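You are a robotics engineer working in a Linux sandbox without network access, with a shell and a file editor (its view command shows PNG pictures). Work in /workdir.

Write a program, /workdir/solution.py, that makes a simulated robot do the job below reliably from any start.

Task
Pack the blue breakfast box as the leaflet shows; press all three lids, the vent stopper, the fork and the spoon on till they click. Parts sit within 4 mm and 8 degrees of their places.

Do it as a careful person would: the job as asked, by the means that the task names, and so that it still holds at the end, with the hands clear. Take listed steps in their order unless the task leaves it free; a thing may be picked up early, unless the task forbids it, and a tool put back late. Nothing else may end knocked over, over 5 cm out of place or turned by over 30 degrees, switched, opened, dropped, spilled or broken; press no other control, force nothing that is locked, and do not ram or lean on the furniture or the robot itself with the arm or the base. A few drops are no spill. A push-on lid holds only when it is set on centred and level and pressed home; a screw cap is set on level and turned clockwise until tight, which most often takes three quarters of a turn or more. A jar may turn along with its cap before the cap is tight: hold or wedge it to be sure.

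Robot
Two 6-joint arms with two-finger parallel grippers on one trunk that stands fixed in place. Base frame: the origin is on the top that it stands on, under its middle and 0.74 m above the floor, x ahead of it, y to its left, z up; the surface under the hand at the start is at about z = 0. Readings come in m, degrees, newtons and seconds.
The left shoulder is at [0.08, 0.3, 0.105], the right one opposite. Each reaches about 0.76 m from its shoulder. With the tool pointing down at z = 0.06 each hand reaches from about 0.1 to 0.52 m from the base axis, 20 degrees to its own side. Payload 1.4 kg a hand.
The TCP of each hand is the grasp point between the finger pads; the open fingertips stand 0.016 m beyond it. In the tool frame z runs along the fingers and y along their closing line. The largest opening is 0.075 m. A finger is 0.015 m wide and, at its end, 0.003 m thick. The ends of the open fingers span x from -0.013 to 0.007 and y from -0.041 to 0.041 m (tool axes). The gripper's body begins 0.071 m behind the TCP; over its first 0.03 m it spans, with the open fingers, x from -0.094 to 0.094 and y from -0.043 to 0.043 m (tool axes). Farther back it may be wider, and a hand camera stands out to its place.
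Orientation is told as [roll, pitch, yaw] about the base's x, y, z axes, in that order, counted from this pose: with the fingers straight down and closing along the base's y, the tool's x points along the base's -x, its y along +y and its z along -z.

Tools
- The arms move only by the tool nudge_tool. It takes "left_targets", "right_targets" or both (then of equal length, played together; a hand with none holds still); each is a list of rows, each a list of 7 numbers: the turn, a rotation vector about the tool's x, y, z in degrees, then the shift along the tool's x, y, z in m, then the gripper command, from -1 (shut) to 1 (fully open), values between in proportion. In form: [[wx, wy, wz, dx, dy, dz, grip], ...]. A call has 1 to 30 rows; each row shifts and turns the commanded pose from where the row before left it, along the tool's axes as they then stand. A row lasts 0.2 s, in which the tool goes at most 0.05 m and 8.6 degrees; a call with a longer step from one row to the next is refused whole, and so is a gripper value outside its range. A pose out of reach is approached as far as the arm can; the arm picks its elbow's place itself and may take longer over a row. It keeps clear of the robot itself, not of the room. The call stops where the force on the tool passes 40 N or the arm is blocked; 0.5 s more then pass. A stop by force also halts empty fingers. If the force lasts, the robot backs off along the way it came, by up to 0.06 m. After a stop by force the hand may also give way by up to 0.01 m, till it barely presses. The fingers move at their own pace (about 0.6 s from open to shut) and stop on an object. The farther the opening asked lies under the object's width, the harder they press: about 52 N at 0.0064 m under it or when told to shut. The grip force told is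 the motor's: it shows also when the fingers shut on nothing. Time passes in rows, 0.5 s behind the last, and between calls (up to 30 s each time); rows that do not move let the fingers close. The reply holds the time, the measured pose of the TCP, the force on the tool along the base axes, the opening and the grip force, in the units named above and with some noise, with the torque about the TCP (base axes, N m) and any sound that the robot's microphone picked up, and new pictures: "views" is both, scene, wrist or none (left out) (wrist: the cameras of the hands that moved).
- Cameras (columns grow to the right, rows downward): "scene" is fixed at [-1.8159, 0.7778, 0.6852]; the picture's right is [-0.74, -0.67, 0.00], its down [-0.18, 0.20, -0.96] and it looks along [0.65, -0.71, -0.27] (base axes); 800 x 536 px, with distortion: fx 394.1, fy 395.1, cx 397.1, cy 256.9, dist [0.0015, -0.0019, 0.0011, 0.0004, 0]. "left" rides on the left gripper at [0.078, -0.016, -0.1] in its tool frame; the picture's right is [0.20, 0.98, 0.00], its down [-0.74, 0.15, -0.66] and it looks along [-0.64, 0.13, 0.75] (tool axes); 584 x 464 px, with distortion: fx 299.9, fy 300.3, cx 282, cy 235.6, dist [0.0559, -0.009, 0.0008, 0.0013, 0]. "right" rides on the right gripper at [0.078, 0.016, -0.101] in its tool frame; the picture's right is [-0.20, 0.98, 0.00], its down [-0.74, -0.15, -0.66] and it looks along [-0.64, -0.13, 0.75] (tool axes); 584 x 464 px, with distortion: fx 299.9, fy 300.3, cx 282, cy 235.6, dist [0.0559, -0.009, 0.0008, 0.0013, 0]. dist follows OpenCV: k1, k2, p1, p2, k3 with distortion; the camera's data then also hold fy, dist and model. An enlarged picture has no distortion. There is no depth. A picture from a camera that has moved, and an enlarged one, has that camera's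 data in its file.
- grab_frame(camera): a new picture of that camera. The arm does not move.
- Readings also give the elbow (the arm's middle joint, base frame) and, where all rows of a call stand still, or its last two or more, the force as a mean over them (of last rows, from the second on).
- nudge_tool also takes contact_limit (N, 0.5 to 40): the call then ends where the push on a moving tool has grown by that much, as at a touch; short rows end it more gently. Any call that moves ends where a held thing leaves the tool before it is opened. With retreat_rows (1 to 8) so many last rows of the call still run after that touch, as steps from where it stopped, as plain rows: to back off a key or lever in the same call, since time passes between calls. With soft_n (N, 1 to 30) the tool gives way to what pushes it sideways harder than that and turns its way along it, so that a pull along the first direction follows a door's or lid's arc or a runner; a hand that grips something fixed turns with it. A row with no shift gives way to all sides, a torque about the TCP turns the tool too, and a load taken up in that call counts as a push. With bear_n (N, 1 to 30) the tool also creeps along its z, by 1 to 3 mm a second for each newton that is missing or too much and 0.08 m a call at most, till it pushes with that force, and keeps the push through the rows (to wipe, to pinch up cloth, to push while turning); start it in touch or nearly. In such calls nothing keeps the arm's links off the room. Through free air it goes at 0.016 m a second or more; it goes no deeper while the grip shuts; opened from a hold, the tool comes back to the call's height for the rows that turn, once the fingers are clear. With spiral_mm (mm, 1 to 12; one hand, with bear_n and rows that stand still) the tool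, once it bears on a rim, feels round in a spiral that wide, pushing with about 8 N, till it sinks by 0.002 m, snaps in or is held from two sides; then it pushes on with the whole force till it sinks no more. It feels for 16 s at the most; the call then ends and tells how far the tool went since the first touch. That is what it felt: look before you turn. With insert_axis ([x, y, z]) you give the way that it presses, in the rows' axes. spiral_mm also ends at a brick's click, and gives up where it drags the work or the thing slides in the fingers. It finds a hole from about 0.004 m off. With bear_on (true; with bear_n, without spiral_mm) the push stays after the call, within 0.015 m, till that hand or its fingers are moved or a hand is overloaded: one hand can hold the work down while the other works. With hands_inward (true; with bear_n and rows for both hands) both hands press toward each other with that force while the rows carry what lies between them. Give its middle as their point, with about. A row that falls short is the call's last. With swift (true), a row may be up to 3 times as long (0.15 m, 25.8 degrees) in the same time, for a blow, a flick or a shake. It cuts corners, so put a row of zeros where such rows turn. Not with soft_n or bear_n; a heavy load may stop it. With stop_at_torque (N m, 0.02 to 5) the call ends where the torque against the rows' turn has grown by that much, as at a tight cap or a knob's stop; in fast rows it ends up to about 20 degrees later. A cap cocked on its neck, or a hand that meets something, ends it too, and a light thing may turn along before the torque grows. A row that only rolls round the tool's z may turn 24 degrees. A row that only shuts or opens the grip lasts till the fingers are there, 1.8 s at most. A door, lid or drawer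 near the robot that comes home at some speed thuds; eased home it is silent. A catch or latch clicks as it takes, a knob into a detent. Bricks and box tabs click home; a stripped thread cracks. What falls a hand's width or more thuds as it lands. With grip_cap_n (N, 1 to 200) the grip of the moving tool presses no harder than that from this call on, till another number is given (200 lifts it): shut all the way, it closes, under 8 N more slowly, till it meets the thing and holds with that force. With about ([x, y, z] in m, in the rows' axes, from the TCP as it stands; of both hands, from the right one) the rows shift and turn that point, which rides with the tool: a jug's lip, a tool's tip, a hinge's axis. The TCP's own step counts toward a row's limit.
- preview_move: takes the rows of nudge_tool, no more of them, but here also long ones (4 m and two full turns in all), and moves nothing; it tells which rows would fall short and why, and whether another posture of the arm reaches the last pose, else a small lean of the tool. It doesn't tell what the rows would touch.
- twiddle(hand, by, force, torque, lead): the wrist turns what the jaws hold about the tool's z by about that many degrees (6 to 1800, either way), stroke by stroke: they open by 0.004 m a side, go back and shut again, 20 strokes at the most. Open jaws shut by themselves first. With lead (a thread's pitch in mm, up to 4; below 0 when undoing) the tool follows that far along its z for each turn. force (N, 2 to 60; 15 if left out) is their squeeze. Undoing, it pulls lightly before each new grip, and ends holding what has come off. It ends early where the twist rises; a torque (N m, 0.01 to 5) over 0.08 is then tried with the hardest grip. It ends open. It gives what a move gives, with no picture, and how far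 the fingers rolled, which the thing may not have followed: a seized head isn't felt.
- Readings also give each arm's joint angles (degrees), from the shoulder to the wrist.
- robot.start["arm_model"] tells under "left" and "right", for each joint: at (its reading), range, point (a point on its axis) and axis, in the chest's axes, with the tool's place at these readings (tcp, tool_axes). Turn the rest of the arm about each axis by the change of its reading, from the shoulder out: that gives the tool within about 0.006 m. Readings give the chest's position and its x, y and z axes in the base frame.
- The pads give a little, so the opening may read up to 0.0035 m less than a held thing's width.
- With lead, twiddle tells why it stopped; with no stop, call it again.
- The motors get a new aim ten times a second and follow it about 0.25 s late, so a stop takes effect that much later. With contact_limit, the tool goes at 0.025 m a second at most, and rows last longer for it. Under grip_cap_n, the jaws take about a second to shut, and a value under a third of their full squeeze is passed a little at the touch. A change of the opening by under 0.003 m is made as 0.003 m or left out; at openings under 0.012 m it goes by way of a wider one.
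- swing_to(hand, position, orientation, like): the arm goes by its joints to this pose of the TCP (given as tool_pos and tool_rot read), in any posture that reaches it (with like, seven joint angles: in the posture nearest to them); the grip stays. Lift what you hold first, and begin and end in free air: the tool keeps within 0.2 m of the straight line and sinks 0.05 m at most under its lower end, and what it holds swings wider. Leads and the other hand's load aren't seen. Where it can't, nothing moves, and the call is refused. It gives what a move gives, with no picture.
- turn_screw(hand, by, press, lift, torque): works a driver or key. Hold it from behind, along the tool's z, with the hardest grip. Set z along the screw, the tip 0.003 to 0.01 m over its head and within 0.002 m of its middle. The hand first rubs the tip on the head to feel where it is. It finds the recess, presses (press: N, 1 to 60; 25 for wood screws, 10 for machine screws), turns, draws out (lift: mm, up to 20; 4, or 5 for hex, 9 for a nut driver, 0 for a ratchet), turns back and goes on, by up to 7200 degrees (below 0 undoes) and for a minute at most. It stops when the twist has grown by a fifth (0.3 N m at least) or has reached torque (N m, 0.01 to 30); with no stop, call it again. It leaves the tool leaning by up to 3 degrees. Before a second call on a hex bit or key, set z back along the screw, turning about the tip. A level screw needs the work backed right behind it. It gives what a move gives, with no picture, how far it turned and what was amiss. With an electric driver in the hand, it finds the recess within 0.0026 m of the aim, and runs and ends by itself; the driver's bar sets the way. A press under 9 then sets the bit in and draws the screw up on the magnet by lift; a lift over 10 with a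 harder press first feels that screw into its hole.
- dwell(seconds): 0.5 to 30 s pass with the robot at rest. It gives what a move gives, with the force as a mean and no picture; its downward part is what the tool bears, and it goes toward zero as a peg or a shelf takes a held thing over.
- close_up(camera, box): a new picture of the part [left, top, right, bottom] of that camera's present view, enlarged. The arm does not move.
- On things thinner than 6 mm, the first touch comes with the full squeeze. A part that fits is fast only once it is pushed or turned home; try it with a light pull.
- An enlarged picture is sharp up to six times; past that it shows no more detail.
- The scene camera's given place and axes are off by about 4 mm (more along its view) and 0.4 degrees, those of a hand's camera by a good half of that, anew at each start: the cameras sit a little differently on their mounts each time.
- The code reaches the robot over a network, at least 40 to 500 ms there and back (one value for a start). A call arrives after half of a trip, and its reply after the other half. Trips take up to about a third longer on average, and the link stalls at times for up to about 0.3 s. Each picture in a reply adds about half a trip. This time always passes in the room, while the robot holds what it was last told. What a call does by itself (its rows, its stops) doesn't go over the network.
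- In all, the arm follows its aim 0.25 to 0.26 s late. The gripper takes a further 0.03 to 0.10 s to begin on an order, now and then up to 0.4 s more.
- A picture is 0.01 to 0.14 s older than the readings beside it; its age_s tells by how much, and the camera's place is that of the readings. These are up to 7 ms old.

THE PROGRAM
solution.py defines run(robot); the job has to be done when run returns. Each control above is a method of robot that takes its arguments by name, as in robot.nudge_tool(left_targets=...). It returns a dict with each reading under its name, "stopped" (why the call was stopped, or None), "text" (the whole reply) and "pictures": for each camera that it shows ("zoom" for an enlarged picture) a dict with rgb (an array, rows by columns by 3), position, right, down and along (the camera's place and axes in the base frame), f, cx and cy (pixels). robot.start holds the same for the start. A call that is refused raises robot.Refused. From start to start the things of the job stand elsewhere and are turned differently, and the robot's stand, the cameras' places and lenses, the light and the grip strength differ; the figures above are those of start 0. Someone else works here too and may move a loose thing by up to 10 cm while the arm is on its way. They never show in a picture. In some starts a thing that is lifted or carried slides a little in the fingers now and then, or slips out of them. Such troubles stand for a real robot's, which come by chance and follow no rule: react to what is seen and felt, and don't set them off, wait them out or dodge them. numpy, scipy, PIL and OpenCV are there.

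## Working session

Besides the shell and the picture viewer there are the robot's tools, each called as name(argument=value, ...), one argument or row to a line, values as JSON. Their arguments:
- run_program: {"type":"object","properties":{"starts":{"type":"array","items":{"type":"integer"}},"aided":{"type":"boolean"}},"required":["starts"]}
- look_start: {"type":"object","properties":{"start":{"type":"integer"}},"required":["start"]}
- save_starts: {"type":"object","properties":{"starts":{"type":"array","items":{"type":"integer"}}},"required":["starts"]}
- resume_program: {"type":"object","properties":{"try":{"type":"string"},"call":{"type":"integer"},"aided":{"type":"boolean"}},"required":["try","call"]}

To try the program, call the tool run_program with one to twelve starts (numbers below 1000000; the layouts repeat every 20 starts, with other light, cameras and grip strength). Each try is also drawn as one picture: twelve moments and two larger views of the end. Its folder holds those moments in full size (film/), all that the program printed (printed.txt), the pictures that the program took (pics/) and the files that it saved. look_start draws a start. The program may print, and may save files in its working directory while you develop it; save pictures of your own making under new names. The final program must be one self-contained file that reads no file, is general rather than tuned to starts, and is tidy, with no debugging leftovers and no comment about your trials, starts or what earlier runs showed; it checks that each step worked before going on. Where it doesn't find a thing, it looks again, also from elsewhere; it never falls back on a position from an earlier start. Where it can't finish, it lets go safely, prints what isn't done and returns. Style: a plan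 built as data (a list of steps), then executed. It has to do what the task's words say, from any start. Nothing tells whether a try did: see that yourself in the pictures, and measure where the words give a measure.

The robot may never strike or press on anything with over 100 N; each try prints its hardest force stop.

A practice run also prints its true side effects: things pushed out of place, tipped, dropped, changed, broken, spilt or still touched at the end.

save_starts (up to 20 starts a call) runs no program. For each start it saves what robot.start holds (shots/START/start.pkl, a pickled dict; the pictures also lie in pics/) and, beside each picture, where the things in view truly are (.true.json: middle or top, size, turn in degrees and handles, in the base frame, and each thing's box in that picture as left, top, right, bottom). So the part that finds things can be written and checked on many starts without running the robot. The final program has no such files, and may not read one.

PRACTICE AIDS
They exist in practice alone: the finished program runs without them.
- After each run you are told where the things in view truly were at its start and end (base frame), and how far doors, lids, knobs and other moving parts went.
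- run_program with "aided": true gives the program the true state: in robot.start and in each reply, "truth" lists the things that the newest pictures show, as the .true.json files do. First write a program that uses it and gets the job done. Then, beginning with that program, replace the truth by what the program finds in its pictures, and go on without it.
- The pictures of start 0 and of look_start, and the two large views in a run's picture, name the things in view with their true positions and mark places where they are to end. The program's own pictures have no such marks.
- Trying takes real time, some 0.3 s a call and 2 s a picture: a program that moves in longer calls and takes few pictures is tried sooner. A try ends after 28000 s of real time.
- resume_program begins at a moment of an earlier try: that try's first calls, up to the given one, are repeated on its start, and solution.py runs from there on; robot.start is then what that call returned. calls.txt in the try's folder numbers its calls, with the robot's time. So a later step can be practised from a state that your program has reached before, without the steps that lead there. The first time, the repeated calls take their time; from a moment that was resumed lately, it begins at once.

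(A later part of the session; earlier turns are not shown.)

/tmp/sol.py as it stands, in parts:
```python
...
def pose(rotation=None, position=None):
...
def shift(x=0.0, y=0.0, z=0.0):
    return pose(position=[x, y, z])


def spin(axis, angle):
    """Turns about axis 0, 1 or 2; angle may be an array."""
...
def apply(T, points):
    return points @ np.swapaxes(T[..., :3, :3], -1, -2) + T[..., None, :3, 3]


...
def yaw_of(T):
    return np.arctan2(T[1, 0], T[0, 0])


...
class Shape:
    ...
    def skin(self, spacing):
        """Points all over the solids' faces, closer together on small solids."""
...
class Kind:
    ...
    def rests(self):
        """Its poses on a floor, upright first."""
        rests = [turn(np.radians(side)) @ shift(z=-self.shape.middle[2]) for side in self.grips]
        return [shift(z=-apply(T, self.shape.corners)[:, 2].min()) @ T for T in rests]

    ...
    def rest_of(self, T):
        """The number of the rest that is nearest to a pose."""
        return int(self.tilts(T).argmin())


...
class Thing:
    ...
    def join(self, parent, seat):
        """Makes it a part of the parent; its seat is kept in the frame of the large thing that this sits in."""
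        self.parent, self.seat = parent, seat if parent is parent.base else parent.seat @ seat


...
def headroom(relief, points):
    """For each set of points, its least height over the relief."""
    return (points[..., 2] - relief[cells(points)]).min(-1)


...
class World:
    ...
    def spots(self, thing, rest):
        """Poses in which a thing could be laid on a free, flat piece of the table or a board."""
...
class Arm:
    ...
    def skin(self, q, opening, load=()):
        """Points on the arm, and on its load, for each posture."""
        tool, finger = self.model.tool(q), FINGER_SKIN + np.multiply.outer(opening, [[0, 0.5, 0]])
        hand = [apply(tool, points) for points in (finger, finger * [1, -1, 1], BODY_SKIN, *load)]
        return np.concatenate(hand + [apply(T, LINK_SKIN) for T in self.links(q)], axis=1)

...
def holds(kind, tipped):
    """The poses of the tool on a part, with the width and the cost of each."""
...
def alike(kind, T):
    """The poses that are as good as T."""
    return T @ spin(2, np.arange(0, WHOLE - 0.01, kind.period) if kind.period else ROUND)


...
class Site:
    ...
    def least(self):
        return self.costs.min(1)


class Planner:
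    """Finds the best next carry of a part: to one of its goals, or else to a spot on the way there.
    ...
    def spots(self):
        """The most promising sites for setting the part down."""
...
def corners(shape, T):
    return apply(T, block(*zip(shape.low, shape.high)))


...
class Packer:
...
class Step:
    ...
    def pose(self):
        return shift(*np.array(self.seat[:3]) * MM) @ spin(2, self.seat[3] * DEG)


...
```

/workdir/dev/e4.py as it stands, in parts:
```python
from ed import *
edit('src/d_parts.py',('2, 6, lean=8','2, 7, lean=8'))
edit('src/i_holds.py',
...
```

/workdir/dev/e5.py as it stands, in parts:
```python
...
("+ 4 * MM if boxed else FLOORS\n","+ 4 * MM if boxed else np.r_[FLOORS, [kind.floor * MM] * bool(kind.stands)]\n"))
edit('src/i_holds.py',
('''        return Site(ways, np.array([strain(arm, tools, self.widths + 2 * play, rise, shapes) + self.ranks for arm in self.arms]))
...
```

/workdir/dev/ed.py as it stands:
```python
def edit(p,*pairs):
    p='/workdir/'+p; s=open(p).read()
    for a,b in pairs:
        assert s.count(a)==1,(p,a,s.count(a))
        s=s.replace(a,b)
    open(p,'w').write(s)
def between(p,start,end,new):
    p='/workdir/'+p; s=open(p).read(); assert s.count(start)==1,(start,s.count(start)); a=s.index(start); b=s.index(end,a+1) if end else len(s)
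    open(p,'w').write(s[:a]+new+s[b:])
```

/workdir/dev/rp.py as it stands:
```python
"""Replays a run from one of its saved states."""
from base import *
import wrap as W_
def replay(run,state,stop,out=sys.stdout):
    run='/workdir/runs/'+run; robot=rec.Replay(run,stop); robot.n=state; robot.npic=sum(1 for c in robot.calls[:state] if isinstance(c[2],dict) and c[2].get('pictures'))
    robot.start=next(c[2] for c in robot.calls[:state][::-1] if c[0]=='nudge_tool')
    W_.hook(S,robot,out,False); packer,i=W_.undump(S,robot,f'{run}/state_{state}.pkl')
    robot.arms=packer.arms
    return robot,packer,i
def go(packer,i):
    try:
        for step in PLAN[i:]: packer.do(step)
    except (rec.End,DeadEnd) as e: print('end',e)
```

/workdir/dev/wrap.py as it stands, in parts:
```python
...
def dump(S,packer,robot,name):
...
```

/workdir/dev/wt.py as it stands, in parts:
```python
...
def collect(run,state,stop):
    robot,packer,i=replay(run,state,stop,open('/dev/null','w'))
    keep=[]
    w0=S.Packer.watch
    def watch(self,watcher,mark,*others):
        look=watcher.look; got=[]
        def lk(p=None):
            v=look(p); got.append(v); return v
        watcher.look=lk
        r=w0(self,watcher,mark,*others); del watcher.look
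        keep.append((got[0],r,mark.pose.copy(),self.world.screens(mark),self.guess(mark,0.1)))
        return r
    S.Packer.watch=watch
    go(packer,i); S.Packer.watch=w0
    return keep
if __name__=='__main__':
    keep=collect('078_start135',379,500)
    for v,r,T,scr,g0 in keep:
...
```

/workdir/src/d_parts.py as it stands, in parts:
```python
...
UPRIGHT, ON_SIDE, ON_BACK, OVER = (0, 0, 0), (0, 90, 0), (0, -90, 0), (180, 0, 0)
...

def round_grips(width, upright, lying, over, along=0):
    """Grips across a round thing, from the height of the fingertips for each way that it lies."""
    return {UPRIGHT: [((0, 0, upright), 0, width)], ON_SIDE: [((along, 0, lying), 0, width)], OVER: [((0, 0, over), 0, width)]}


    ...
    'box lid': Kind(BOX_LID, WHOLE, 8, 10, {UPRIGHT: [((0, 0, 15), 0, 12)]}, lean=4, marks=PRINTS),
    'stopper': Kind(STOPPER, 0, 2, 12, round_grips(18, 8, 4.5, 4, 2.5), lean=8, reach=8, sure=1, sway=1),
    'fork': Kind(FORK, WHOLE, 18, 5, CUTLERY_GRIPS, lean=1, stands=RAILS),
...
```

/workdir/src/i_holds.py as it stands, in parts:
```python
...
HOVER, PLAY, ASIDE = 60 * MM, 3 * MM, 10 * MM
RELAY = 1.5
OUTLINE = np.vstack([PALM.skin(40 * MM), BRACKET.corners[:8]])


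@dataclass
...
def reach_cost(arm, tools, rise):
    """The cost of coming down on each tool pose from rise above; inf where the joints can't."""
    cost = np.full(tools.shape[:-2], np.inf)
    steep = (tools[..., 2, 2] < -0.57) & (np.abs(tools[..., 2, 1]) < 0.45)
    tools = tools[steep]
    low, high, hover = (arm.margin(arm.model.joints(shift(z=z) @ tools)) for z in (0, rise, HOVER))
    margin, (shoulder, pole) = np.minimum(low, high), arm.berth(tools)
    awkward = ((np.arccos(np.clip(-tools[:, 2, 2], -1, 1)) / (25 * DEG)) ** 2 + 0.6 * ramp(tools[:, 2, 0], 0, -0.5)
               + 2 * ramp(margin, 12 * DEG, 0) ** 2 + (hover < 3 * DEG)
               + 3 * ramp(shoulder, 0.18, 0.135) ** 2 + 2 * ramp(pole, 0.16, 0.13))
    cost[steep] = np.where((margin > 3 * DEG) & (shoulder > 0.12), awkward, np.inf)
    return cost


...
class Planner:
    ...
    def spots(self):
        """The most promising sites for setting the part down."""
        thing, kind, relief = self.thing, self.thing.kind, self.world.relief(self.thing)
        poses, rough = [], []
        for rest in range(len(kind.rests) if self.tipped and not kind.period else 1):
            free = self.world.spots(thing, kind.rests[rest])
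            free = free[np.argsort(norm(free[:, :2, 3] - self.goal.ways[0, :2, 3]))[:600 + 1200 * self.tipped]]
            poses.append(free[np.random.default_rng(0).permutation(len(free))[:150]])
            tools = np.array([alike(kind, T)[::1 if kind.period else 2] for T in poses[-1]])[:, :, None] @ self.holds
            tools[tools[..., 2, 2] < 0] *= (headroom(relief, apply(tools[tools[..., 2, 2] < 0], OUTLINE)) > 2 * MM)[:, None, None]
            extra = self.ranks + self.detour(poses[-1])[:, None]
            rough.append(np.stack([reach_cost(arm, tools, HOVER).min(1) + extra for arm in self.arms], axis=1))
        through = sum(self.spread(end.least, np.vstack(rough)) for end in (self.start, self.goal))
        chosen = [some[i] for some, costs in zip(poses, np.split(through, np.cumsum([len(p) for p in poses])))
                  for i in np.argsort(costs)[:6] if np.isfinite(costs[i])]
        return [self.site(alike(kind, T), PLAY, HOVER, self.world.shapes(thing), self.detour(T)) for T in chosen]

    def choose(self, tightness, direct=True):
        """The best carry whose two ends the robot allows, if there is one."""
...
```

View /workdir/v/a.png

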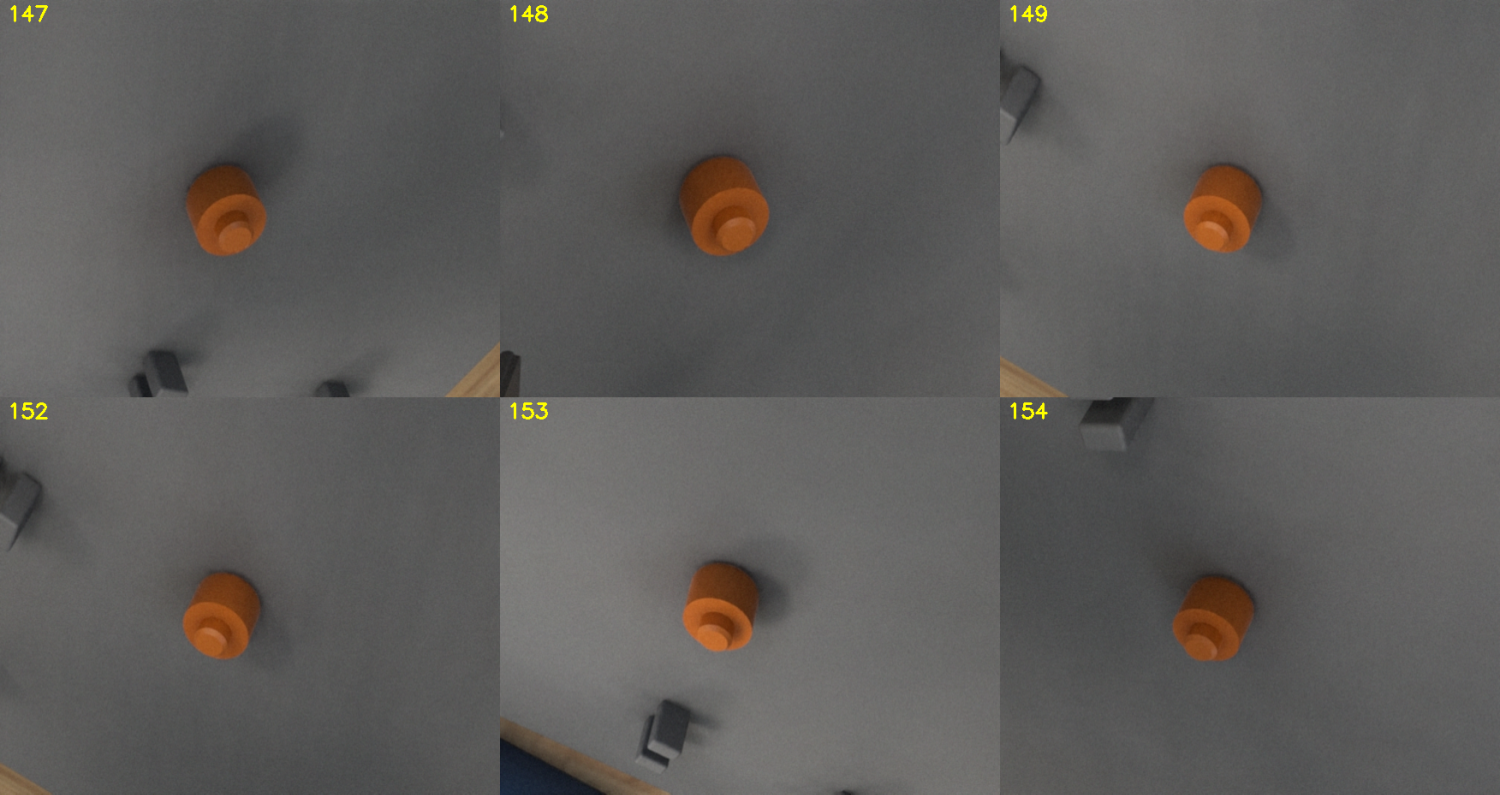

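```bash
cd /workdir; cat > dev/t20.py <<'EOF'
from rp import *
S.TRIALS[:]=S.TRIALS[:3]
import io
out=io.StringIO()
robot,packer,i=replay('078_start135',379,537,out)
p0=S.Packer.plan
def plan(self,thing,goals,rise,failed,direct=True):
    if robot.n>530:
        W_.dump(S,(self,i),robot,'/workdir/runs/078_start135/state_536.pkl')
        raise rec.End('x')
    return p0(self,thing,goals,rise,failed,direct)
S.Packer.plan=plan
go(packer,i)
EOF
./py t20.py; ./py - <<'EOF'
from rp import *
robot,packer,i=replay('078_start135',536,537,open('/dev/null','w'))
W=packer.world; th=W['stopper']; K=th.kind
step=PLAN[i]; goals=alike(K,W['box lid'].pose@step.pose)
P=Planner(W,packer.arms,th,goals,0.04)
n=len(PITCHES)*2
def desc(s): return [(int(h//n),int(np.degrees(PITCHES[h%len(PITCHES)]).round()),int(h%n//len(PITCHES)),round(float(s.least.min(0)[h]),1)) for h in np.flatnonzero(np.isfinite(s.least.min(0))) if abs(PITCHES[h%len(PITCHES)])>0.6]
print(desc(P.start)); print(desc(P.goal))
for s in P.spots(): print(K.rest_of(s.ways[0]),(s.ways[0,:3,3]*1000).round(),round(yaw_of(s.ways[0][:,2:])/DEG),desc(s))
EOF
```

```text
end x
[(1, -50, 0, 5.5), (1, 50, 1, 6.2), (2, -40, 0, 3.8), (2, 40, 0, 3.2), (2, -45, 0, 4.5), (2, -40, 1, 3.8), (2, 40, 1, 3.2), (2, -45, 1, 4.5)]
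[(0, 40, 0, 5.3), (0, 45, 0, 7.6), (0, 50, 0, 9.5), (0, 40, 1, 5.3), (0, 45, 1, 7.6), (0, 50, 1, 9.5)]
0 [198. -30.   0.] 0 [(0, -40, 0, 3.5), (0, -45, 0, 4.2), (0, -50, 0, 6.9), (0, -40, 1, 3.5), (0, -45, 1, 4.2), (0, -50, 1, 6.9), (1, 45, 0, 4.5), (1, 50, 0, 3.7)]
0 [198. -54.   0.] 0 [(0, -40, 0, 3.5), (0, -45, 0, 4.2), (0, -50, 0, 7.0), (0, -40, 1, 3.5), (0, -45, 1, 4.2), (0, -50, 1, 7.0), (1, 45, 0, 4.5), (1, 50, 0, 3.7)]
0 [222. -78.   0.] 0 [(0, -40, 0, 3.5), (0, 40, 0, 3.0), (0, -45, 0, 4.2), (0, -50, 0, 7.0), (0, -40, 1, 3.5), (0, 40, 1, 3.0), (0, -45, 1, 4.2), (0, -50, 1, 7.0), (1, 45, 0, 4.5), (1, 50, 0, 3.8), (1, -50, 1, 3.2)]
0 [174. -78.   0.] 0 [(0, -40, 0, 3.6), (0, -45, 0, 4.3), (0, -50, 0, 7.0), (0, -40, 1, 3.6), (0, -45, 1, 4.3), (0, -50, 1, 7.0), (1, 45, 0, 4.6), (1, 50, 0, 3.8)]
0 [ 366. -150.   10.] 0 [(0, -40, 0, 3.7), (0, 40, 0, 3.1), (0, -45, 0, 4.4), (0, -50, 0, 5.5), (0, -40, 1, 3.7), (0, 40, 1, 3.1), (0, -45, 1, 4.4), (0, -50, 1, 5.5), (1, 40, 0, 6.1), (1, 45, 0, 4.8), (1, 50, 0, 3.9), (1, -50, 1, 3.3)]
0 [ 366. -174.   10.] 0 [(0, -40, 0, 3.7), (0, 40, 0, 3.1), (0, -45, 0, 4.4), (0, -50, 0, 7.4), (0, -40, 1, 3.7), (0, 40, 1, 3.1), (0, -45, 1, 4.4), (0, -50, 1, 7.4), (1, 45, 0, 4.8), (1, 50, 0, 3.9), (1, -50, 1, 3.4)]
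1 [226. 121.   9.] -120 [(0, 45, 0, 5.5), (0, -50, 0, 4.5), (0, 50, 0, 4.3), (0, 45, 1, 5.5), (0, -50, 1, 4.5), (0, 50, 1, 4.3), (1, 40, 0, 4.1), (1, -40, 1, 4.0), (1, -45, 1, 4.8)]
1 [438.  75.   9.] -90 [(0, 50, 0, 4.3), (0, 50, 1, 4.3), (1, -40, 1, 4.0)]
1 [318. 274.  19.] 90 [(0, 45, 0, 5.3), (0, -50, 0, 3.0), (0, 50, 0, 3.7), (0, 45, 1, 5.3), (0, -50, 1, 3.0), (0, 50, 1, 3.7), (1, 40, 0, 3.0), (1, -40, 1, 3.6), (1, -45, 1, 4.9)]
1 [311. 206.  19.] 30 []
1 [322. 251.  19.] 120 [(0, 45, 0, 4.6), (0, -50, 0, 3.0), (0, 50, 0, 3.7), (0, 45, 1, 4.6), (0, -50, 1, 3.0), (0, 50, 1, 3.7), (1, 40, 0, 3.0), (1, -40, 1, 3.6), (1, -45, 1, 4.3)]
1 [325. 278.  19.] 150 [(0, 45, 0, 4.6), (0, 50, 0, 3.7), (0, 45, 1, 4.6), (0, 50, 1, 3.7), (1, -40, 1, 3.6), (1, -45, 1, 4.3)]
2 [342. 258.  27.] -90 [(1, -50, 0, 5.6), (1, 50, 1, 6.4), (2, -40, 0, 3.7), (2, 40, 0, 3.0), (2, -45, 0, 4.4), (2, -40, 1, 3.7), (2, 40, 1, 3.0), (2, -45, 1, 4.4)]
2 [318. 234.  27.] -90 [(1, -50, 0, 5.7), (1, 50, 1, 6.5), (2, -40, 0, 3.7), (2, 40, 0, 3.1), (2, -45, 0, 4.4), (2, -50, 0, 9.3), (2, -40, 1, 3.7), (2, 40, 1, 3.1), (2, -45, 1, 4.4), (2, -50, 1, 9.3)]
2 [390. 306.  27.] -90 [(1, -50, 0, 5.5), (1, 50, 1, 6.2), (2, -40, 0, 3.7), (2, 40, 0, 3.1), (2, -45, 0, 4.4), (2, -40, 1, 3.7), (2, 40, 1, 3.1), (2, -45, 1, 4.4)]
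2 [414. 282.  27.] -90 [(1, -50, 0, 5.6), (1, 50, 1, 6.3), (2, -40, 0, 3.7), (2, 40, 0, 3.1), (2, -45, 0, 4.4), (2, -40, 1, 3.7), (2, 40, 1, 3.1), (2, -45, 1, 4.4)]
2 [294. 306.  27.] -90 [(1, -50, 0, 5.5), (1, 50, 1, 6.2), (2, -40, 0, 3.7), (2, 40, 0, 3.1), (2, -45, 0, 4.4), (2, -50, 0, 5.3), (2, -40, 1, 3.7), (2, 40, 1, 3.1), (2, -45, 1, 4.4), (2, -50, 1, 5.3)]
2 [414. 306.  27.] -90 [(1, -50, 0, 5.5), (1, 50, 1, 6.3), (2, -40, 0, 3.7), (2, 40, 0, 3.1), (2, -45, 0, 4.4), (2, -40, 1, 3.7), (2, 40, 1, 3.1), (2, -45, 1, 4.4)]
```

```bash
cd /workdir; ./py - <<'EOF'
from rp import *
n=len(PITCHES)*2
for name in ('stopper','pot','pot lid'):
    K=KINDS[name]; H,w,r=holds(K,True)
    for ri,rest in enumerate(K.rests):
        best={}
        for h in range(len(H)):
            for T in alike(K,rest):
                tool=T@H[h]
                if tool[2,2]<-0.57 and abs(tool[2,1])<0.45:
                    f=FINGER_SKIN+[0,w[h]/2+0.003,0]
                    zf=apply(tool,np.vstack([f,f*[1,-1,1]]))[:,2].min(); zo=apply(tool,OUTLINE)[:,2].min()
                    key=(h//n,int(np.degrees(PITCHES[h%len(PITCHES)]).round()))
                    if abs(key[1])>=40: best[key]=max(best.get(key,(-99,-99)),(round(float(zf*1000),1),round(float(zo*1000),1)))
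        print(name,ri,best)
EOF
```

```text
stopper 0 {(0, -40): (6.1, 24.9), (0, 40): (5.8, 39.7), (0, -45): (5.9, 12.9), (0, 45): (-4.7, 27.8), (0, -50): (5.7, 0.9), (0, 50): (-15.2, 15.2), (1, 40): (2.6, -2.2), (1, 45): (3.2, 10.3), (1, 50): (3.9, 22.8), (1, -40): (-18.3, 12.0), (1, -45): (-7.4, 25.1), (1, -50): (3.7, 37.6)}
stopper 1 {(0, -40): (-20.1, 10.2), (0, 40): (0.8, -4.0), (0, -45): (-9.2, 23.3), (0, 45): (1.4, 8.5), (0, -50): (1.9, 35.8), (0, 50): (2.1, 21.0), (1, -40): (2.6, 21.4), (1, 40): (2.3, 36.2), (1, -45): (2.4, 9.4), (1, 45): (-8.2, 24.3), (1, -50): (2.2, -2.6), (1, 50): (-18.7, 11.7), (2, -40): (-20.1, 10.2), (2, 40): (0.8, -4.0), (2, -45): (-9.2, 23.3), (2, 45): (1.4, 8.5), (2, -50): (1.9, 35.8), (2, 50): (2.1, 21.0)}
stopper 2 {(1, -40): (-23.3, 7.0), (1, -45): (-12.4, 20.1), (1, -50): (-1.3, 32.6), (1, 40): (-2.4, -7.2), (1, 45): (-1.8, 5.3), (1, 50): (-1.1, 17.8), (2, -40): (2.1, 20.9), (2, 40): (1.8, 35.7), (2, -45): (1.9, 8.9), (2, 45): (-8.7, 23.8), (2, -50): (1.7, -3.1), (2, 50): (-19.2, 11.2)}
pot 0 {(0, -40): (21.1, 39.9), (0, 40): (20.8, 54.7), (0, -45): (20.9, 27.9), (0, 45): (10.3, 42.8), (0, -50): (20.7, 15.9), (0, 50): (-0.2, 30.2), (1, 40): (9.5, 4.7), (1, 45): (10.1, 17.2), (1, 50): (10.8, 29.7), (1, -40): (-11.4, 18.9), (1, -45): (-0.5, 32.0), (1, -50): (10.6, 44.5)}
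pot 1 {(0, -40): (-8.1, 22.2), (0, 40): (12.7, 7.9), (0, -45): (2.8, 35.3), (0, 45): (13.4, 20.4), (0, -50): (13.8, 47.7), (0, 50): (14.1, 33.0), (1, -40): (14.1, 32.9), (1, 40): (13.8, 47.7), (1, -45): (13.9, 20.9), (1, 45): (3.3, 35.8), (1, -50): (13.7, 8.9), (1, 50): (-7.2, 23.2), (2, -40): (-8.1, 22.2), (2, 40): (12.7, 7.9), (2, -45): (2.8, 35.3), (2, 45): (13.4, 20.4), (2, -50): (13.8, 47.7), (2, 50): (14.1, 33.0)}
pot 2 {(1, -40): (-11.4, 18.9), (1, -45): (-0.5, 32.0), (1, -50): (10.6, 44.5), (1, 40): (9.5, 4.7), (1, 45): (10.1, 17.2), (1, 50): (10.8, 29.7), (2, -40): (18.1, 36.9), (2, 40): (17.8, 51.7), (2, -45): (17.9, 24.9), (2, 45): (7.3, 39.8), (2, -50): (17.7, 12.9), (2, 50): (-3.2, 27.2)}
pot lid 0 {(0, -40): (1.6, 20.4), (0, 40): (1.3, 35.2), (0, -45): (1.4, 8.4), (0, 45): (-9.2, 23.3), (0, -50): (1.2, -3.6), (0, 50): (-19.7, 10.7), (1, 40): (-3.3, -8.1), (1, 45): (-2.6, 4.4), (1, 50): (-1.9, 17.0), (1, -40): (-24.1, 6.2), (1, -45): (-13.2, 19.3), (1, -50): (-2.2, 31.7)}
pot lid 1 {(0, -40): (-5.1, 25.2), (0, 40): (15.7, 10.9), (0, -45): (5.8, 38.3), (0, 45): (16.4, 23.4), (0, -50): (16.8, 50.7), (0, 50): (17.1, 36.0), (1, -40): (17.1, 35.9), (1, 40): (16.8, 50.7), (1, -45): (16.9, 23.9), (1, 45): (6.3, 38.8), (1, -50): (16.7, 11.9), (1, 50): (-4.2, 26.2), (2, -40): (-5.1, 25.2), (2, 40): (15.7, 10.9), (2, -45): (5.8, 38.3), (2, 45): (16.4, 23.4), (2, -50): (16.8, 50.7), (2, 50): (17.1, 36.0)}
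pot lid 2 {(1, -40): (-24.1, 6.2), (1, -45): (-13.2, 19.3), (1, -50): (-2.2, 31.7), (1, 40): (-3.3, -8.1), (1, 45): (-2.6, 4.4), (1, 50): (-1.9, 17.0), (2, -40): (1.6, 20.4), (2, 40): (1.3, 35.2), (2, -45): (1.4, 8.4), (2, 45): (-9.2, 23.3), (2, -50): (1.2, -3.6), (2, 50): (-19.7, 10.7)}
```

```bash
cd /workdir; ./py - <<'EOF'
from ed import *
edit('src/i_holds.py',("OUTLINE = np.vstack([PALM.skin(40 * MM), BRACKET.corners[:8]])\n","OUTLINE = np.vstack([PALM.skin(40 * MM), BRACKET.corners[:8]])\nPROFILE = np.vstack([OUTLINE, np.unique(FINGERS[0].corners * [1, 0, 1], axis=0)])\n"),
("""            tools[tools[..., 2, 2] < 0] *= (headroom(relief, apply(tools[tools[..., 2, 2] < 0], OUTLINE)) > 2 * MM)[:, None, None]
""","""            down = tools[..., 2, 2] < -STEEP
            tools[down] *= (headroom(relief, apply(tools[down], PROFILE)) > 0.5 * MM)[:, None, None]
"""),("(tools[..., 2, 2] < -0.57)","(tools[..., 2, 2] < -STEEP)"),("RELAY = 1.5\n","RELAY, STEEP = 1.5, 0.57\n"))
EOF
./py - <<'EOF'
from rp import *
robot,packer,i=replay('078_start135',536,537,open('/dev/null','w'))
W=packer.world; th=W['stopper']; K=th.kind
step=PLAN[i]; goals=alike(K,W['box lid'].pose@step.pose)
for T in (th.pose,shift(0.25,-0.05,0.0)@K.rests[2],shift(0.42,-0.2,0.01)@K.rests[2],shift(0.3575,0.29,0.01)@K.rests[1],shift(0.25,-0.08,0.0)@K.rests[1]):
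    th.pose=T; t=time.time(); out=[]
    for k in range(5):
        P=Planner(W,packer.arms,th,goals,0.04)
        c=P.choose(lambda a,T:0)
        out.append(c and (round(float(c.cost),1),c.arm.hand,c.relay,K.rest_of(c.seat),*(int(np.arccos(-(T @ c.hold)[2, 2]) / DEG + 0.5) for T in (c.start, c.seat))))
        if not c or not c.relay: break
        th.pose=c.seat
    print(out,'%.0fs'%(time.time()-t),flush=True)
EOF
```

```text
[None] 19s
[None] 29s
[(28.7, 'right', True, 2, 0, 0), (26.0, 'right', True, 1, 50, 40), (11.7, 'right', True, 0, 40, 50), (1.3, 'right', False, 0, 0, 0)] 62s
[(12.7, 'left', True, 1, 0, 0), (10.5, 'left', True, 0, 40, 50), (1.4, 'left', False, 0, 0, 0)] 35s
[(15.8, 'right', True, 1, 0, 0), (12.5, 'left', True, 0, 45, 45), (1.4, 'left', False, 0, 0, 0)] 34s
```

```bash
cd /workdir; ./py - <<'EOF'
from ed import *
edit('src/d_parts.py',("def round_grips(width, upright, lying, over, along=0):","def round_grips(width, upright, lying, over, alongs=(0,)):"),
("""    return {UPRIGHT: [((0, 0, upright), 0, width)], ON_SIDE: [((along, 0, lying), 0, width)], OVER: [((0, 0, over), 0, width)]}
""","""    return {UPRIGHT: [((0, 0, upright), 0, width)], ON_SIDE: [((x, 0, lying), 0, width) for x in alongs],
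            OVER: [((0, 0, over), 0, width)]}
"""),("round_grips(18, 8, 4.5, 4, 2.5)","round_grips(18, 8, 4.5, 4, (2.5, -1))"))
EOF
./py - <<'EOF'
from rp import *
robot,packer,i=replay('078_start135',536,537,open('/dev/null','w'))
W=packer.world; th=W['stopper']; K=th.kind
step=PLAN[i]; goals=alike(K,W['box lid'].pose@step.pose)
for T in (th.pose,shift(0.25,-0.05,0.0)@K.rests[2],shift(0.42,-0.2,0.01)@K.rests[2],shift(0.3575,0.29,0.01)@K.rests[1],shift(0.25,-0.08,0.0)@K.rests[1],shift(0.25,-0.08,0.0)@spin(2,2.)@K.rests[1]):
    th.pose=T; t=time.time(); out=[]
    for k in range(5):
        P=Planner(W,packer.arms,th,goals,0.04)
        c=P.choose(lambda a,T:0)
        out.append(c and (round(float(c.cost),1),c.arm.hand,c.relay,K.rest_of(c.seat),*(int(np.arccos(-(T @ c.hold)[2, 2]) / DEG + 0.5) for T in (c.start, c.seat))))
        if not c or not c.relay: break
        th.pose=c.seat
    print(out,'%.0fs'%(time.time()-t),flush=True)
EOF
```

```text
[None] 23s
[None] 37s
[(28.7, 'right', True, 2, 0, 0), (26.0, 'right', True, 1, 50, 40), (11.7, 'right', True, 0, 40, 50), (1.3, 'right', False, 0, 0, 0)] 75s
[(12.7, 'left', True, 1, 0, 0), (10.5, 'left', True, 0, 40, 50), (1.4, 'left', False, 0, 0, 0)] 42s
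[(15.8, 'right', True, 1, 0, 0), (12.5, 'left', True, 0, 45, 45), (1.4, 'left', False, 0, 0, 0)] 43s
[(15.9, 'left', True, 1, 0, 0), (12.5, 'left', True, 0, 45, 45), (1.4, 'left', False, 0, 0, 0)] 43s
```

```bash
cd /workdir; ./lg 078_start206 369 470 | cut -c1-170 | grep -v ' press \|allows' | head -100; grep -n 'passed its limit' runs/078_start206/log.txt
```

```text
 .369 l n1 [300.5 467.9 41.2] F [1 0 0] w11.5 g51 
 .370 l n1 [300.5 467.9 41.2] F [0 -0 2] w11.5 g51 
 .373 l n5 [300.6 467.5 149.6] F [-2 -0 -3] w0 g40 
#373/111 setback the hand is empty
#373/111 find box lid
 .374 l n3 [285.8 474.1 167.1] F [3 1 1] w74.6 g0 
 .376 l n10 [277.3 391.1 200.9] F [2 -1 2] w74.6 g0 
#377/113 search box lid [350.1 474.1 10 ] 0.0102 m0.56 s1971
#377/113 found [350.1 474.1 10 ] 0.0102
 .378 l n9 [314.5 435.8 121.3] F [-2 -1 -1] w74.6 g0 
 .380 l n12 [299.1 519.2 130.5] F [-1 -2 -0] w74.6 g0 
 .383 l n34 [325.7 435.2 122.5] F [-3 -0 -2] w74.6 g0 
#384/116 orient box lid 0.00507 m0.56 s2214
#384/116 carry box lid ('left', 0.6, '', 0, 0)
 .385 l n25 [331.6 472.3 103.9] F [-3 -1 -2] w74.6 g0 
#386/117 sight box lid [0 -0.2 0 1.2 -2.6 -1.4] m0.55 s661
 .387 l n1 [331.2 472.6 104.7] F [-0 -1 -1] w74.6 g0 
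#387/117 setback the box lid is not where it was
#387/117 find box lid
 .388 l n7 [313.5 433.8 216.2] F [3 0 2] w74.6 g0 
 .390 l n6 [311.5 374.2 145.9] F [3 -2 0] w74.6 g0 
#391/119 search box lid [320.7 474.6 10 ] 0.00253 m0.90 s1874
#391/119 found [320.7 474.6 10 ] 0.00253
 .392 l n8 [267 445.5 117.8] F [1 1 1] w74.6 g0 
 .394 l n25 [328.4 405 133.4] F [-2 -1 -2] w74.6 g0 
 .396 l n25 [320.9 509.3 98.1] F [0 0 0] w74.6 g0 
#397/122 orient box lid 0.00831 m0.83 s2440
#397/122 carry box lid ('left', 0.6, '', 0, 0)
 .398 l n10 [303.5 468.7 102.8] F [3 1 1] w74.6 g0 
#399/123 sight box lid [-0.2 0.2 0 -0.2 -0.8 -1.6] m0.96 s620
 .400 l n5 grip=200 [303.1 468.4 69.4] F [0 0 2] w24.7 g0 
#401/124 sight box lid [-0.2 0.1 0.1 0.7 0.4 -0.6] m0.95 s543
 .402 l n2 cont=15 [304.7 470.3 62 ] F [0 1 1] w24.7 g0 
 .403 l n5 cont=15 [301.9 470 41.3] F [0 -0 1] w24.7 g0 
#403/124 down -0.307 [0.1 0 -0.1 1.6 0.2 0.3] [0 0 0]
 .404 l n1 [301.8 469.9 41 ] F [0 -0 2] w11.5 g51 
 .405 l n1 [301.8 469.9 41 ] F [0 -0 2] w11.5 g50 
 .406 l n6 [302.6 469.3 100.1] F [-0 0 -3] w11.5 g51 
 .408 l n50 [282.3 205.7 106 ] F [1 1 1] w11.5 g51 
 .409 r n22 [202.1 -11.1 240.4] F [1 0 2] w74.9 g0 
 .410 l n1 [282.1 205.8 105.9] F [-1 0 -1] w11.5 g51 
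 .411 l n4 [288.5 202.4 184.9] F [-0 0 -3] w11.5 g51 
#412/125 watcher box [-0.4 0 0 -0.2 -1.1 -4.8] m1.00 s152
 .413 l n4 [283.3 206.9 107.9] F [2 -0 1] w11.5 g51 
#414/126 held box lid [0.1 0 0.1 0.1 0.2 0.2] m0.89 s500
#415/127 watcher box lid [-0.5 0.2 -0.1 -0.5 -1.4 -3.1] m0.92 s843
#415/127 held box lid [0 0 0 0 0 0.1] m0.91 s1345
#415/127 at est(-2.6 0.4 92.8 -0.1)
 .416 l n3 cont=15 [282.9 204.7 96.3] F [-1 -0 0] w11.5 g51 
 .417 l n1 cont=15 [282.4 204.8 96.5] F [3 -1 -0] w11.5 g51 
#418/128 held box lid [0.1 0.1 0 0 0 -0.1] m0.89 s500
#419/129 watcher box lid [-0.5 0 -0.3 -1.1 -2.2 -3.7] m0.92 s857
#419/129 held box lid [0 0 0 0 0 0.1] m0.91 s1359
#419/129 at est(-1.1 0 81.9 0)
 .420 l n1 cont=15 [282.4 204 93.8] F [-3 2 -2] w11.5 g52 
 .421 l n1 cont=15 [282.8 203.7 90.4] F [4 -0 -0] w11.5 g51 
 .422 l n3 cont=15 [282.8 203.7 78.7] F [-0 1 0] w11.5 g51 
#423/130 held box lid [0 -0.1 0 0 0 -0.1] m0.86 s500
#424/131 watcher box lid [-0.5 0.1 -0.4 -1.4 -2.9 -3.8] m0.89 s881
#424/131 held box lid [0 0 0 0 0 0] m0.88 s1380
#424/131 at est(-0.7 1 64.2 0.3)
#424/131 down 2.08 0.351 0.337
 .425 l n2 [282.7 204.2 77.9] F [2 1 6] w11.5 g51 
 .426 l n2 [282.7 204.4 77.5] F [-0 1 7] w11.5 g51 
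 .427 l n2 [282.8 204.5 77.3] F [-0 3 14] w11.5 g51 
 .428 l n2 [282.9 205.1 76 ] F [4 1 15] w11.5 g51 {'heard': 'snap'}
 .429 l n2 [283.1 203.7 76.9] F [2 0 4] w11.5 g51 
#429/131 pressed True [0.8 -0.6 -0.6 -0.6 -1.3 1.3]
 .430 l n1 [283.2 203.4 76.8] F [-2 1 -1] w24.7 g0 
 .431 l n3 [283.9 202.4 100.4] F [-3 1 -2] w24.7 g0 
 .432 r n22 [164.2 -534.4 217.2] F [-1 3 -4] w74.9 g0 
 .433 l n8 [288.8 263.4 159 ] F [-1 -1 -0] w74.9 g0 
#434/132 sight box lid [-0.2 0.3 0 -1.7 0.3 0] m0.96 s685
#434/132 STEP stopper
 .438 l n18 [130.6 73.2 105 ] F [1 0 2] w74.9 g0 
 .441 l n19 [151.1 32.7 109.6] F [-3 3 -1] w74.9 g0 
 .451 l n33 [83.2 111.3 107.5] F [0 -2 1] w74.9 g0 
#452/135 orient stopper 0.00259 m0.97 s280 90 m0.53 s281 180 m0.70 s367
#453/135 carry stopper ('left', 4.1, '', 20, 20)
 .461 l n16 [105.7 31.7 91.2] F [-1 2 -1] w74.9 g0 
#462/136 sight stopper [0 0 0 -1.6 3.5 -0.2] m0.93 s114
 .463 l n6 grip=200 [103.5 34.1 46.6] F [-1 3 1] w31 g0 
#464/137 sight stopper [0 0 0 1.5 -0.9 -0.3] m0.93 s115
 .465 l n2 cont=15 [103.6 33 41.6] F [1 -0 2] w31 g0 
 .466 l n3 cont=15 [104 34 28.8] F [0 1 2] w31 g0 
#466/137 down -0.487 [-0.3 -0.1 0 0.6 0.8 0.7] [0 0 0]
 .467 l n1 [104.5 34.6 28.2] F [-0 -0 2] w16.3 g51 
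 .468 l n1 [104.5 34.6 28.2] F [-0 -0 2] w16.3 g51 
 .469 l n5 [105.2 33.6 87.4] F [0 1 -3] w16.3 g51 
758:   .549 l n2  [278.  126.8  81.5] F [-0.  0. 10.] w16.3 g51 row 2 (left hand): passed its limit at 42 N (the readings are from aft 
```

```bash
cd /workdir; ./lg 078_start206 470 620 | cut -c1-170 | grep -v 'allows' | grep -v '^ \.' | head -100
```

```text
#479/138 sight box lid [0.1 0.1 -0.1 0.2 0.1 1] m0.95 s586
#480/139 watcher box lid [-0.1 -0.4 -0.3 -3 -0.8 -1.3] m0.95 s874
#480/139 held stopper [0 -1.5 0 1.2 0.2 -0.3] m0.92 s109
#480/139 sight box lid [0.2 0.1 0 0.1 0 -0.1] m0.95 s1426
#480/139 at est(73.8 1.1 99.8 0)
#483/140 sight box lid [0.2 0 -0.1 0.6 -0.9 0.5] m0.91 s497
#484/141 watcher box lid [0.3 -0.3 -0.5 -2.4 -1.9 -1] m0.85 s838
#484/141 held stopper [0 -1.2 0 0.2 0.1 0] m0.92 s105
#484/141 sight box lid [0.2 0 0 0 0 -0.2] m0.88 s1350
#484/141 at est(73.4 2.4 75.6 0)
#489/142 sight box lid [0 0 -0.4 -0.3 -2.4 -0.2] m0.89 s509
#490/143 watcher box lid [0.5 -0.2 -0.6 -2 -2.3 -1.4] m0.93 s810
#490/143 held stopper [0 0 0 0 0 0.1] m0.96 s96
#490/143 sight box lid [0.1 0 0 0 0.1 -0.3] m0.91 s1271
#490/143 at est(74.5 1.7 65 0)
#490/143 down 1.49 4.28 4.18
#491/143 press 10 [0.2 0.1 -0.1 -1.2 -0.1 0.7]
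#492/143 press 15 [0.2 0.1 -0.2 -1.4 -0.1 0.9]
#493/143 press 20 [0.1 0.2 -0.2 -1.7 -0.2 1.1]
#494/143 press 25 [0.1 0.2 -0.2 -1.9 -0.2 1.4]
#495/143 press 30 [0.1 -0.3 -0.5 -3.5 -0.1 2.2]
#496/143 press 35 [0 -0.5 -0.5 -3.8 0 2.9]
#497/143 press 40 [0 -0.5 -0.6 -4.2 1.3 3.7]
#498/143 press 45 [-0.2 -0.6 -0.5 -4.6 1 4.5]
#499/143 press 50 [-0.3 -0.7 -0.5 -5.1 1.3 5.3]
#500/143 press 55 [-0.4 -1 -0.4 -5.8 1.5 6.6]
#501/143 press 60 [-0.4 -1.1 -0.6 -6.7 1.6 6.6]
#502/143 press 65 [-0.5 -1.2 -0.5 -6.3 1.3 7.1]
#503/143 pressed False [0.8 1.7 -1 2.2 0.6 -1.8]
#505/144 sight box lid [0 0 0 -2.3 -0.6 0.9] m0.93 s574
#506/145 watcher box lid [0.5 -0.2 -0.4 -2.7 -1.2 -0.8] m0.91 s853
#506/145 held stopper [0 -0.2 0 0 0 0.1] m0.93 s110
#506/145 sight box lid [0.1 0 0 0 0 -0.1] m0.92 s1386
#506/145 at est(71.6 3.3 90.2 0)
#509/146 sight box lid [0.1 0 -0.1 0.5 -0.4 0] m0.92 s483
#510/147 watcher box lid [0.7 -0.2 -0.5 -2.2 -1.7 -0.9] m0.90 s833
#510/147 held stopper [0 -0.4 0 -0.1 0 0] m0.97 s107
#510/147 sight box lid [0.1 0 -0.1 0 0.1 -0.1] m0.91 s1342
#510/147 at est(72 0.8 76.5 0)
#514/148 sight box lid [0 0 -0.4 -0.1 -0.8 0.2] m0.86 s519
#515/149 watcher box lid [0.7 -0.2 -0.7 -1.9 -2.2 -0.9] m0.85 s795
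#515/149 held stopper [0 0 0 0 0 0] m0.93 s96
#515/149 sight box lid [0.1 0 0.1 0 0.1 -0.3] m0.85 s1266
#515/149 at est(72.8 2.5 62.4 0)
#515/149 down 0.548 1.69 1.69
#516/149 press 10 [0 -0.1 -0.2 -0.5 -0.5 0.6]
#517/149 press 15 [0 -0.3 -0.4 -1.4 -0.6 1]
#518/149 press 20 [0.3 -0.5 -0.1 -2.5 -0.4 1.2]
#519/149 press 25 [0.1 -0.4 -0.5 -3.3 -0.3 1.2]
#520/149 press 30 [-0.1 -0.5 -0.5 -3.2 0.4 2.1]
#521/149 press 35 [-0.2 -0.5 -0.6 -3.5 0.4 2.8]
#522/149 press 40 [-0.4 -0.5 -0.7 -3.8 0.8 3.6]
#523/149 press 45 [-0.2 -1 -0.4 -4.9 1 5.3]
#524/149 press 50 [-0.2 -1.1 -0.5 -5.4 1 5.4]
#525/149 press 55 [-0.4 -1.1 -0.6 -5.7 0.8 5.8]
#526/149 pressed False [0.3 0.1 -0.8 -0.6 -0.1 -0.8]
#528/150 sight box lid [-0.1 0 0.1 -1.5 0.3 0.9] m0.94 s592
#529/151 watcher box lid [0.8 -0.2 -0.6 -2.9 -1.9 -0.3] m0.92 s852
#529/151 held stopper [0 0 0 0.1 0 0.1] m0.94 s107
#529/151 sight box lid [0.1 0 0 0 0 -0.2] m0.92 s1400
#529/151 at est(71.3 4 92.5 0)
#532/152 sight box lid [0.1 -0.1 0.3 1.4 0.8 -0.3] m0.94 s410
#533/153 watcher box lid [0.9 -0.3 -0.3 -1.4 -1.1 -0.6] m0.93 s825
#533/153 held stopper [0 -0.5 0 -0.1 0.1 0.1] m0.97 s107
#533/153 sight box lid [0 0 -0.1 -0.1 0.1 -0.1] m0.93 s1339
#533/153 at est(73.5 0.6 74.7 0)
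#537/154 sight box lid [-0.1 0 -0.4 -0.4 -1.3 0.1] m0.85 s523
#538/155 watcher box lid [0.8 -0.3 -0.6 -1.6 -1.9 -0.6] m0.85 s796
#538/155 held stopper [0 0 0 0 0 0] m0.97 s97
#538/155 sight box lid [0.1 0 0.1 0 0.1 -0.4] m0.85 s1265
#538/155 at est(72.9 2.6 62.8 0)
#538/155 down 0.589 2.04 2.04
#539/155 press 10 [0 -0.3 -0.1 -1.4 -0.2 0.3]
#540/155 press 15 [0 -0.4 -0.1 -1.6 -0.4 1]
#541/155 press 20 [-0.1 -0.5 -0.3 -2.4 -0.6 1.1]
#542/155 press 25 [0 -0.6 -0.4 -3 -0.7 1.2]
#543/155 press 30 [-0.1 -0.6 -0.4 -3 -0.3 1.9]
#544/155 press 35 [-0.5 -0.6 -0.8 -3.4 0.8 2.9]
#545/155 press 40 [-0.4 -0.8 -0.7 -3.7 0.9 3.3]
#546/155 press 45 [-0.5 -1 -0.7 -4.8 0.7 4.2]
#547/155 press 50 [-0.6 -1.2 -0.6 -5.6 1.1 5.3]
#548/155 press 55 [-0.7 -1.4 -0.8 -5.8 1.1 5.8]
#550/155 pressed False [-0.3 1.9 -1.4 5 2.6 -1]
#553/155 carry stopper ('left', 3.8, 'relay', 22, 24)
#574/158 orient stopper 0.00133 m0.97 s278 90 m0.47 s332 180 m0.70 s381
#575/158 carry stopper ('left', 1.3, '', 0, 1)
#580/159 sight stopper [0 0 0.1 -1.5 -1.1 -0.1] m0.90 s103
#582/160 sight stopper [0 0 0.2 0.1 -1.2 -0.1] m0.92 s98
#584/160 down -0.797 [0 -0.1 0 0.1 -1.3 0.8] [0 0 0]
#592/161 sight box lid [-0.4 0 -0.9 -1.8 -2.6 0.7] m0.94 s594
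#593/162 watcher box lid [0.3 -0.1 -0.5 -1.1 -1.5 -3.2] m0.90 s888
#593/162 held stopper [0 3 0 -0.6 0 -0.5] m0.83 s74
#593/162 slid? [0 3 0 -0.6 0 -0.5] m0.83 s74
#593/162 sight box lid [-0.2 0 0.1 -0.1 0 -0.1] m0.91 s1434
#593/162 at est(71.6 4.9 99.1 0)
#596/163 sight box lid [-0.3 0.1 0 -0.3 -0.9 -0.4] m0.94 s548
#597/164 watcher box lid [-0.2 -0.1 -0.4 -1.5 -2.4 -4] m0.84 s767 m0.30 s763 m0.84 s767
#597/164 held stopper [0 2.6 0 -0.1 0 -0.2] m0.66 s72
#597/164 slid? [0 2.6 0 -0.1 0 -0.2] m0.66 s72
#597/164 sight box lid [-0.1 0.1 0.1 -0.1 0 -0.2] m0.88 s1313
```

```bash
cd /workdir; ./py - <<'EOF'
from rp import *
robot,packer,i=replay('078_start135',536,537,open('/dev/null','w'))
W=packer.world; th=W['stopper']; K=th.kind
step=PLAN[i]; goals=alike(K,W['box lid'].pose@step.pose)
P=Planner(W,packer.arms,th,goals,0.04)
n=len(PITCHES)*2
def desc(s): return ' '.join('%d/%d/%d:%.0f'%(int(h//n),int(np.degrees(PITCHES[h%len(PITCHES)]).round()),int(h%n//len(PITCHES)),round(float(s.least.min(0)[h]),1)) for h in np.flatnonzero(np.isfinite(s.least.min(0))) if abs(PITCHES[h%len(PITCHES)])>0.6)
print(desc(P.start)); print(desc(P.goal))
for s in P.spots(): print(K.rest_of(s.ways[0]),(s.ways[0,:3,3]*1000).round(),round(yaw_of(s.ways[0][:,2:])/DEG),desc(s))
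EOF
```

```text
1/-50/0:6 1/50/1:6 2/-50/0:3 2/45/1:5 2/50/1:4 3/-40/0:4 3/40/0:3 3/-45/0:4 3/-40/1:4 3/40/1:3 3/-45/1:4
0/40/0:5 0/45/0:8 0/50/0:10 0/40/1:5 0/45/1:8 0/50/1:10
0 [342. 258.  10.] 0 0/-40/0:3 0/40/0:3 0/-45/0:4 0/-50/0:5 0/-40/1:3 0/40/1:3 0/-45/1:4 0/-50/1:5 1/45/0:4 1/50/0:3 1/-50/1:3 2/45/0:6 2/50/0:5 2/-50/1:4
0 [318. 234.  10.] 0 0/-40/0:3 0/40/0:3 0/-45/0:4 0/-50/0:5 0/-40/1:3 0/40/1:3 0/-45/1:4 0/-50/1:5 1/40/0:9 1/45/0:4 1/50/0:4 1/-50/1:3 2/40/0:12 2/45/0:6 2/50/0:5 2/-50/1:4
0 [198.  66.   0.] 0 0/-40/0:4 0/-45/0:4 0/-50/0:7 0/-40/1:4 0/-45/1:4 0/-50/1:7 1/45/0:4 1/50/0:4 2/50/0:6
0 [390. 306.  10.] 0 0/-40/0:3 0/40/0:3 0/-45/0:4 0/-50/0:5 0/-40/1:3 0/40/1:3 0/-45/1:4 0/-50/1:5 1/45/0:4 1/50/0:4 1/-50/1:3 2/45/0:6 2/50/0:5 2/-50/1:4
0 [198.  42.   0.] 0 0/-40/0:4 0/-45/0:4 0/-50/0:7 0/-40/1:4 0/-45/1:4 0/-50/1:7 1/45/0:4 1/50/0:4 2/50/0:6
0 [414. 282.  10.] 0 0/-40/0:3 0/40/0:3 0/-45/0:4 0/-50/0:5 0/-40/1:3 0/40/1:3 0/-45/1:4 0/-50/1:5 1/45/0:4 1/50/0:4 1/-50/1:3 2/45/0:6 2/50/0:5 2/-50/1:4
1 [311. 206.  19.] 30 
1 [318. 274.  19.] 90 0/45/0:5 0/-50/0:3 0/50/0:4 0/45/1:5 0/-50/1:3 0/50/1:4 1/40/0:3 1/-40/1:4 1/-45/1:5 2/40/0:3 2/-40/1:4 2/-45/1:5
1 [226. 121.   9.] -120 0/45/0:6 0/-50/0:4 0/50/0:4 0/45/1:6 0/-50/1:4 0/50/1:4 1/40/0:4 1/-40/1:4 1/-45/1:5 2/40/0:4 2/-40/1:4 2/-45/1:5
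1 [  94. -102.    9.] 0 
1 [  95. -154.    9.] 30 0/50/0:5 0/50/1:5 1/-40/0:8 1/-45/0:13 1/-40/1:4 2/-40/0:13 2/-45/0:14 2/-40/1:4 3/45/0:14 3/50/0:13 3/45/1:14 3/50/1:13
1 [ 142. -102.    9.] 0 
2 [222. 306.  27.] -90 1/-50/0:6 1/50/1:8 2/-50/0:3 2/40/1:11 2/45/1:7 2/50/1:5 3/-40/0:5 3/40/0:3 3/-45/0:6 3/-50/0:10 3/-40/1:5 3/40/1:3 3/-45/1:6 3/-50/1:10
2 [342. 258.  27.] -90 1/-50/0:6 1/50/1:6 2/-50/0:3 2/45/1:5 2/50/1:4 3/-40/0:4 3/40/0:3 3/-45/0:4 3/-40/1:4 3/40/1:3 3/-45/1:4
2 [318. 234.  27.] -90 1/-50/0:6 1/50/1:6 2/-50/0:3 2/40/1:10 2/45/1:5 2/50/1:4 3/-40/0:4 3/40/0:3 3/-45/0:4 3/-50/0:9 3/-40/1:4 3/40/1:3 3/-45/1:4 3/-50/1:9
2 [ 462. -198.   27.] -90 2/-50/0:4 2/40/1:8 2/45/1:6 2/50/1:5 3/-40/0:5 3/40/0:4 3/-45/0:6 3/-50/0:7 3/-40/1:5 3/40/1:4 3/-45/1:6 3/-50/1:7
2 [390. 306.  27.] -90 1/-50/0:6 1/50/1:6 2/-50/0:3 2/45/1:5 2/50/1:4 3/-40/0:4 3/40/0:3 3/-45/0:4 3/-40/1:4 3/40/1:3 3/-45/1:4
2 [414. 282.  27.] -90 1/-50/0:6 1/50/1:6 2/-50/0:3 2/45/1:5 2/50/1:4 3/-40/0:4 3/40/0:3 3/-45/0:4 3/-40/1:4 3/40/1:3 3/-45/1:4
```

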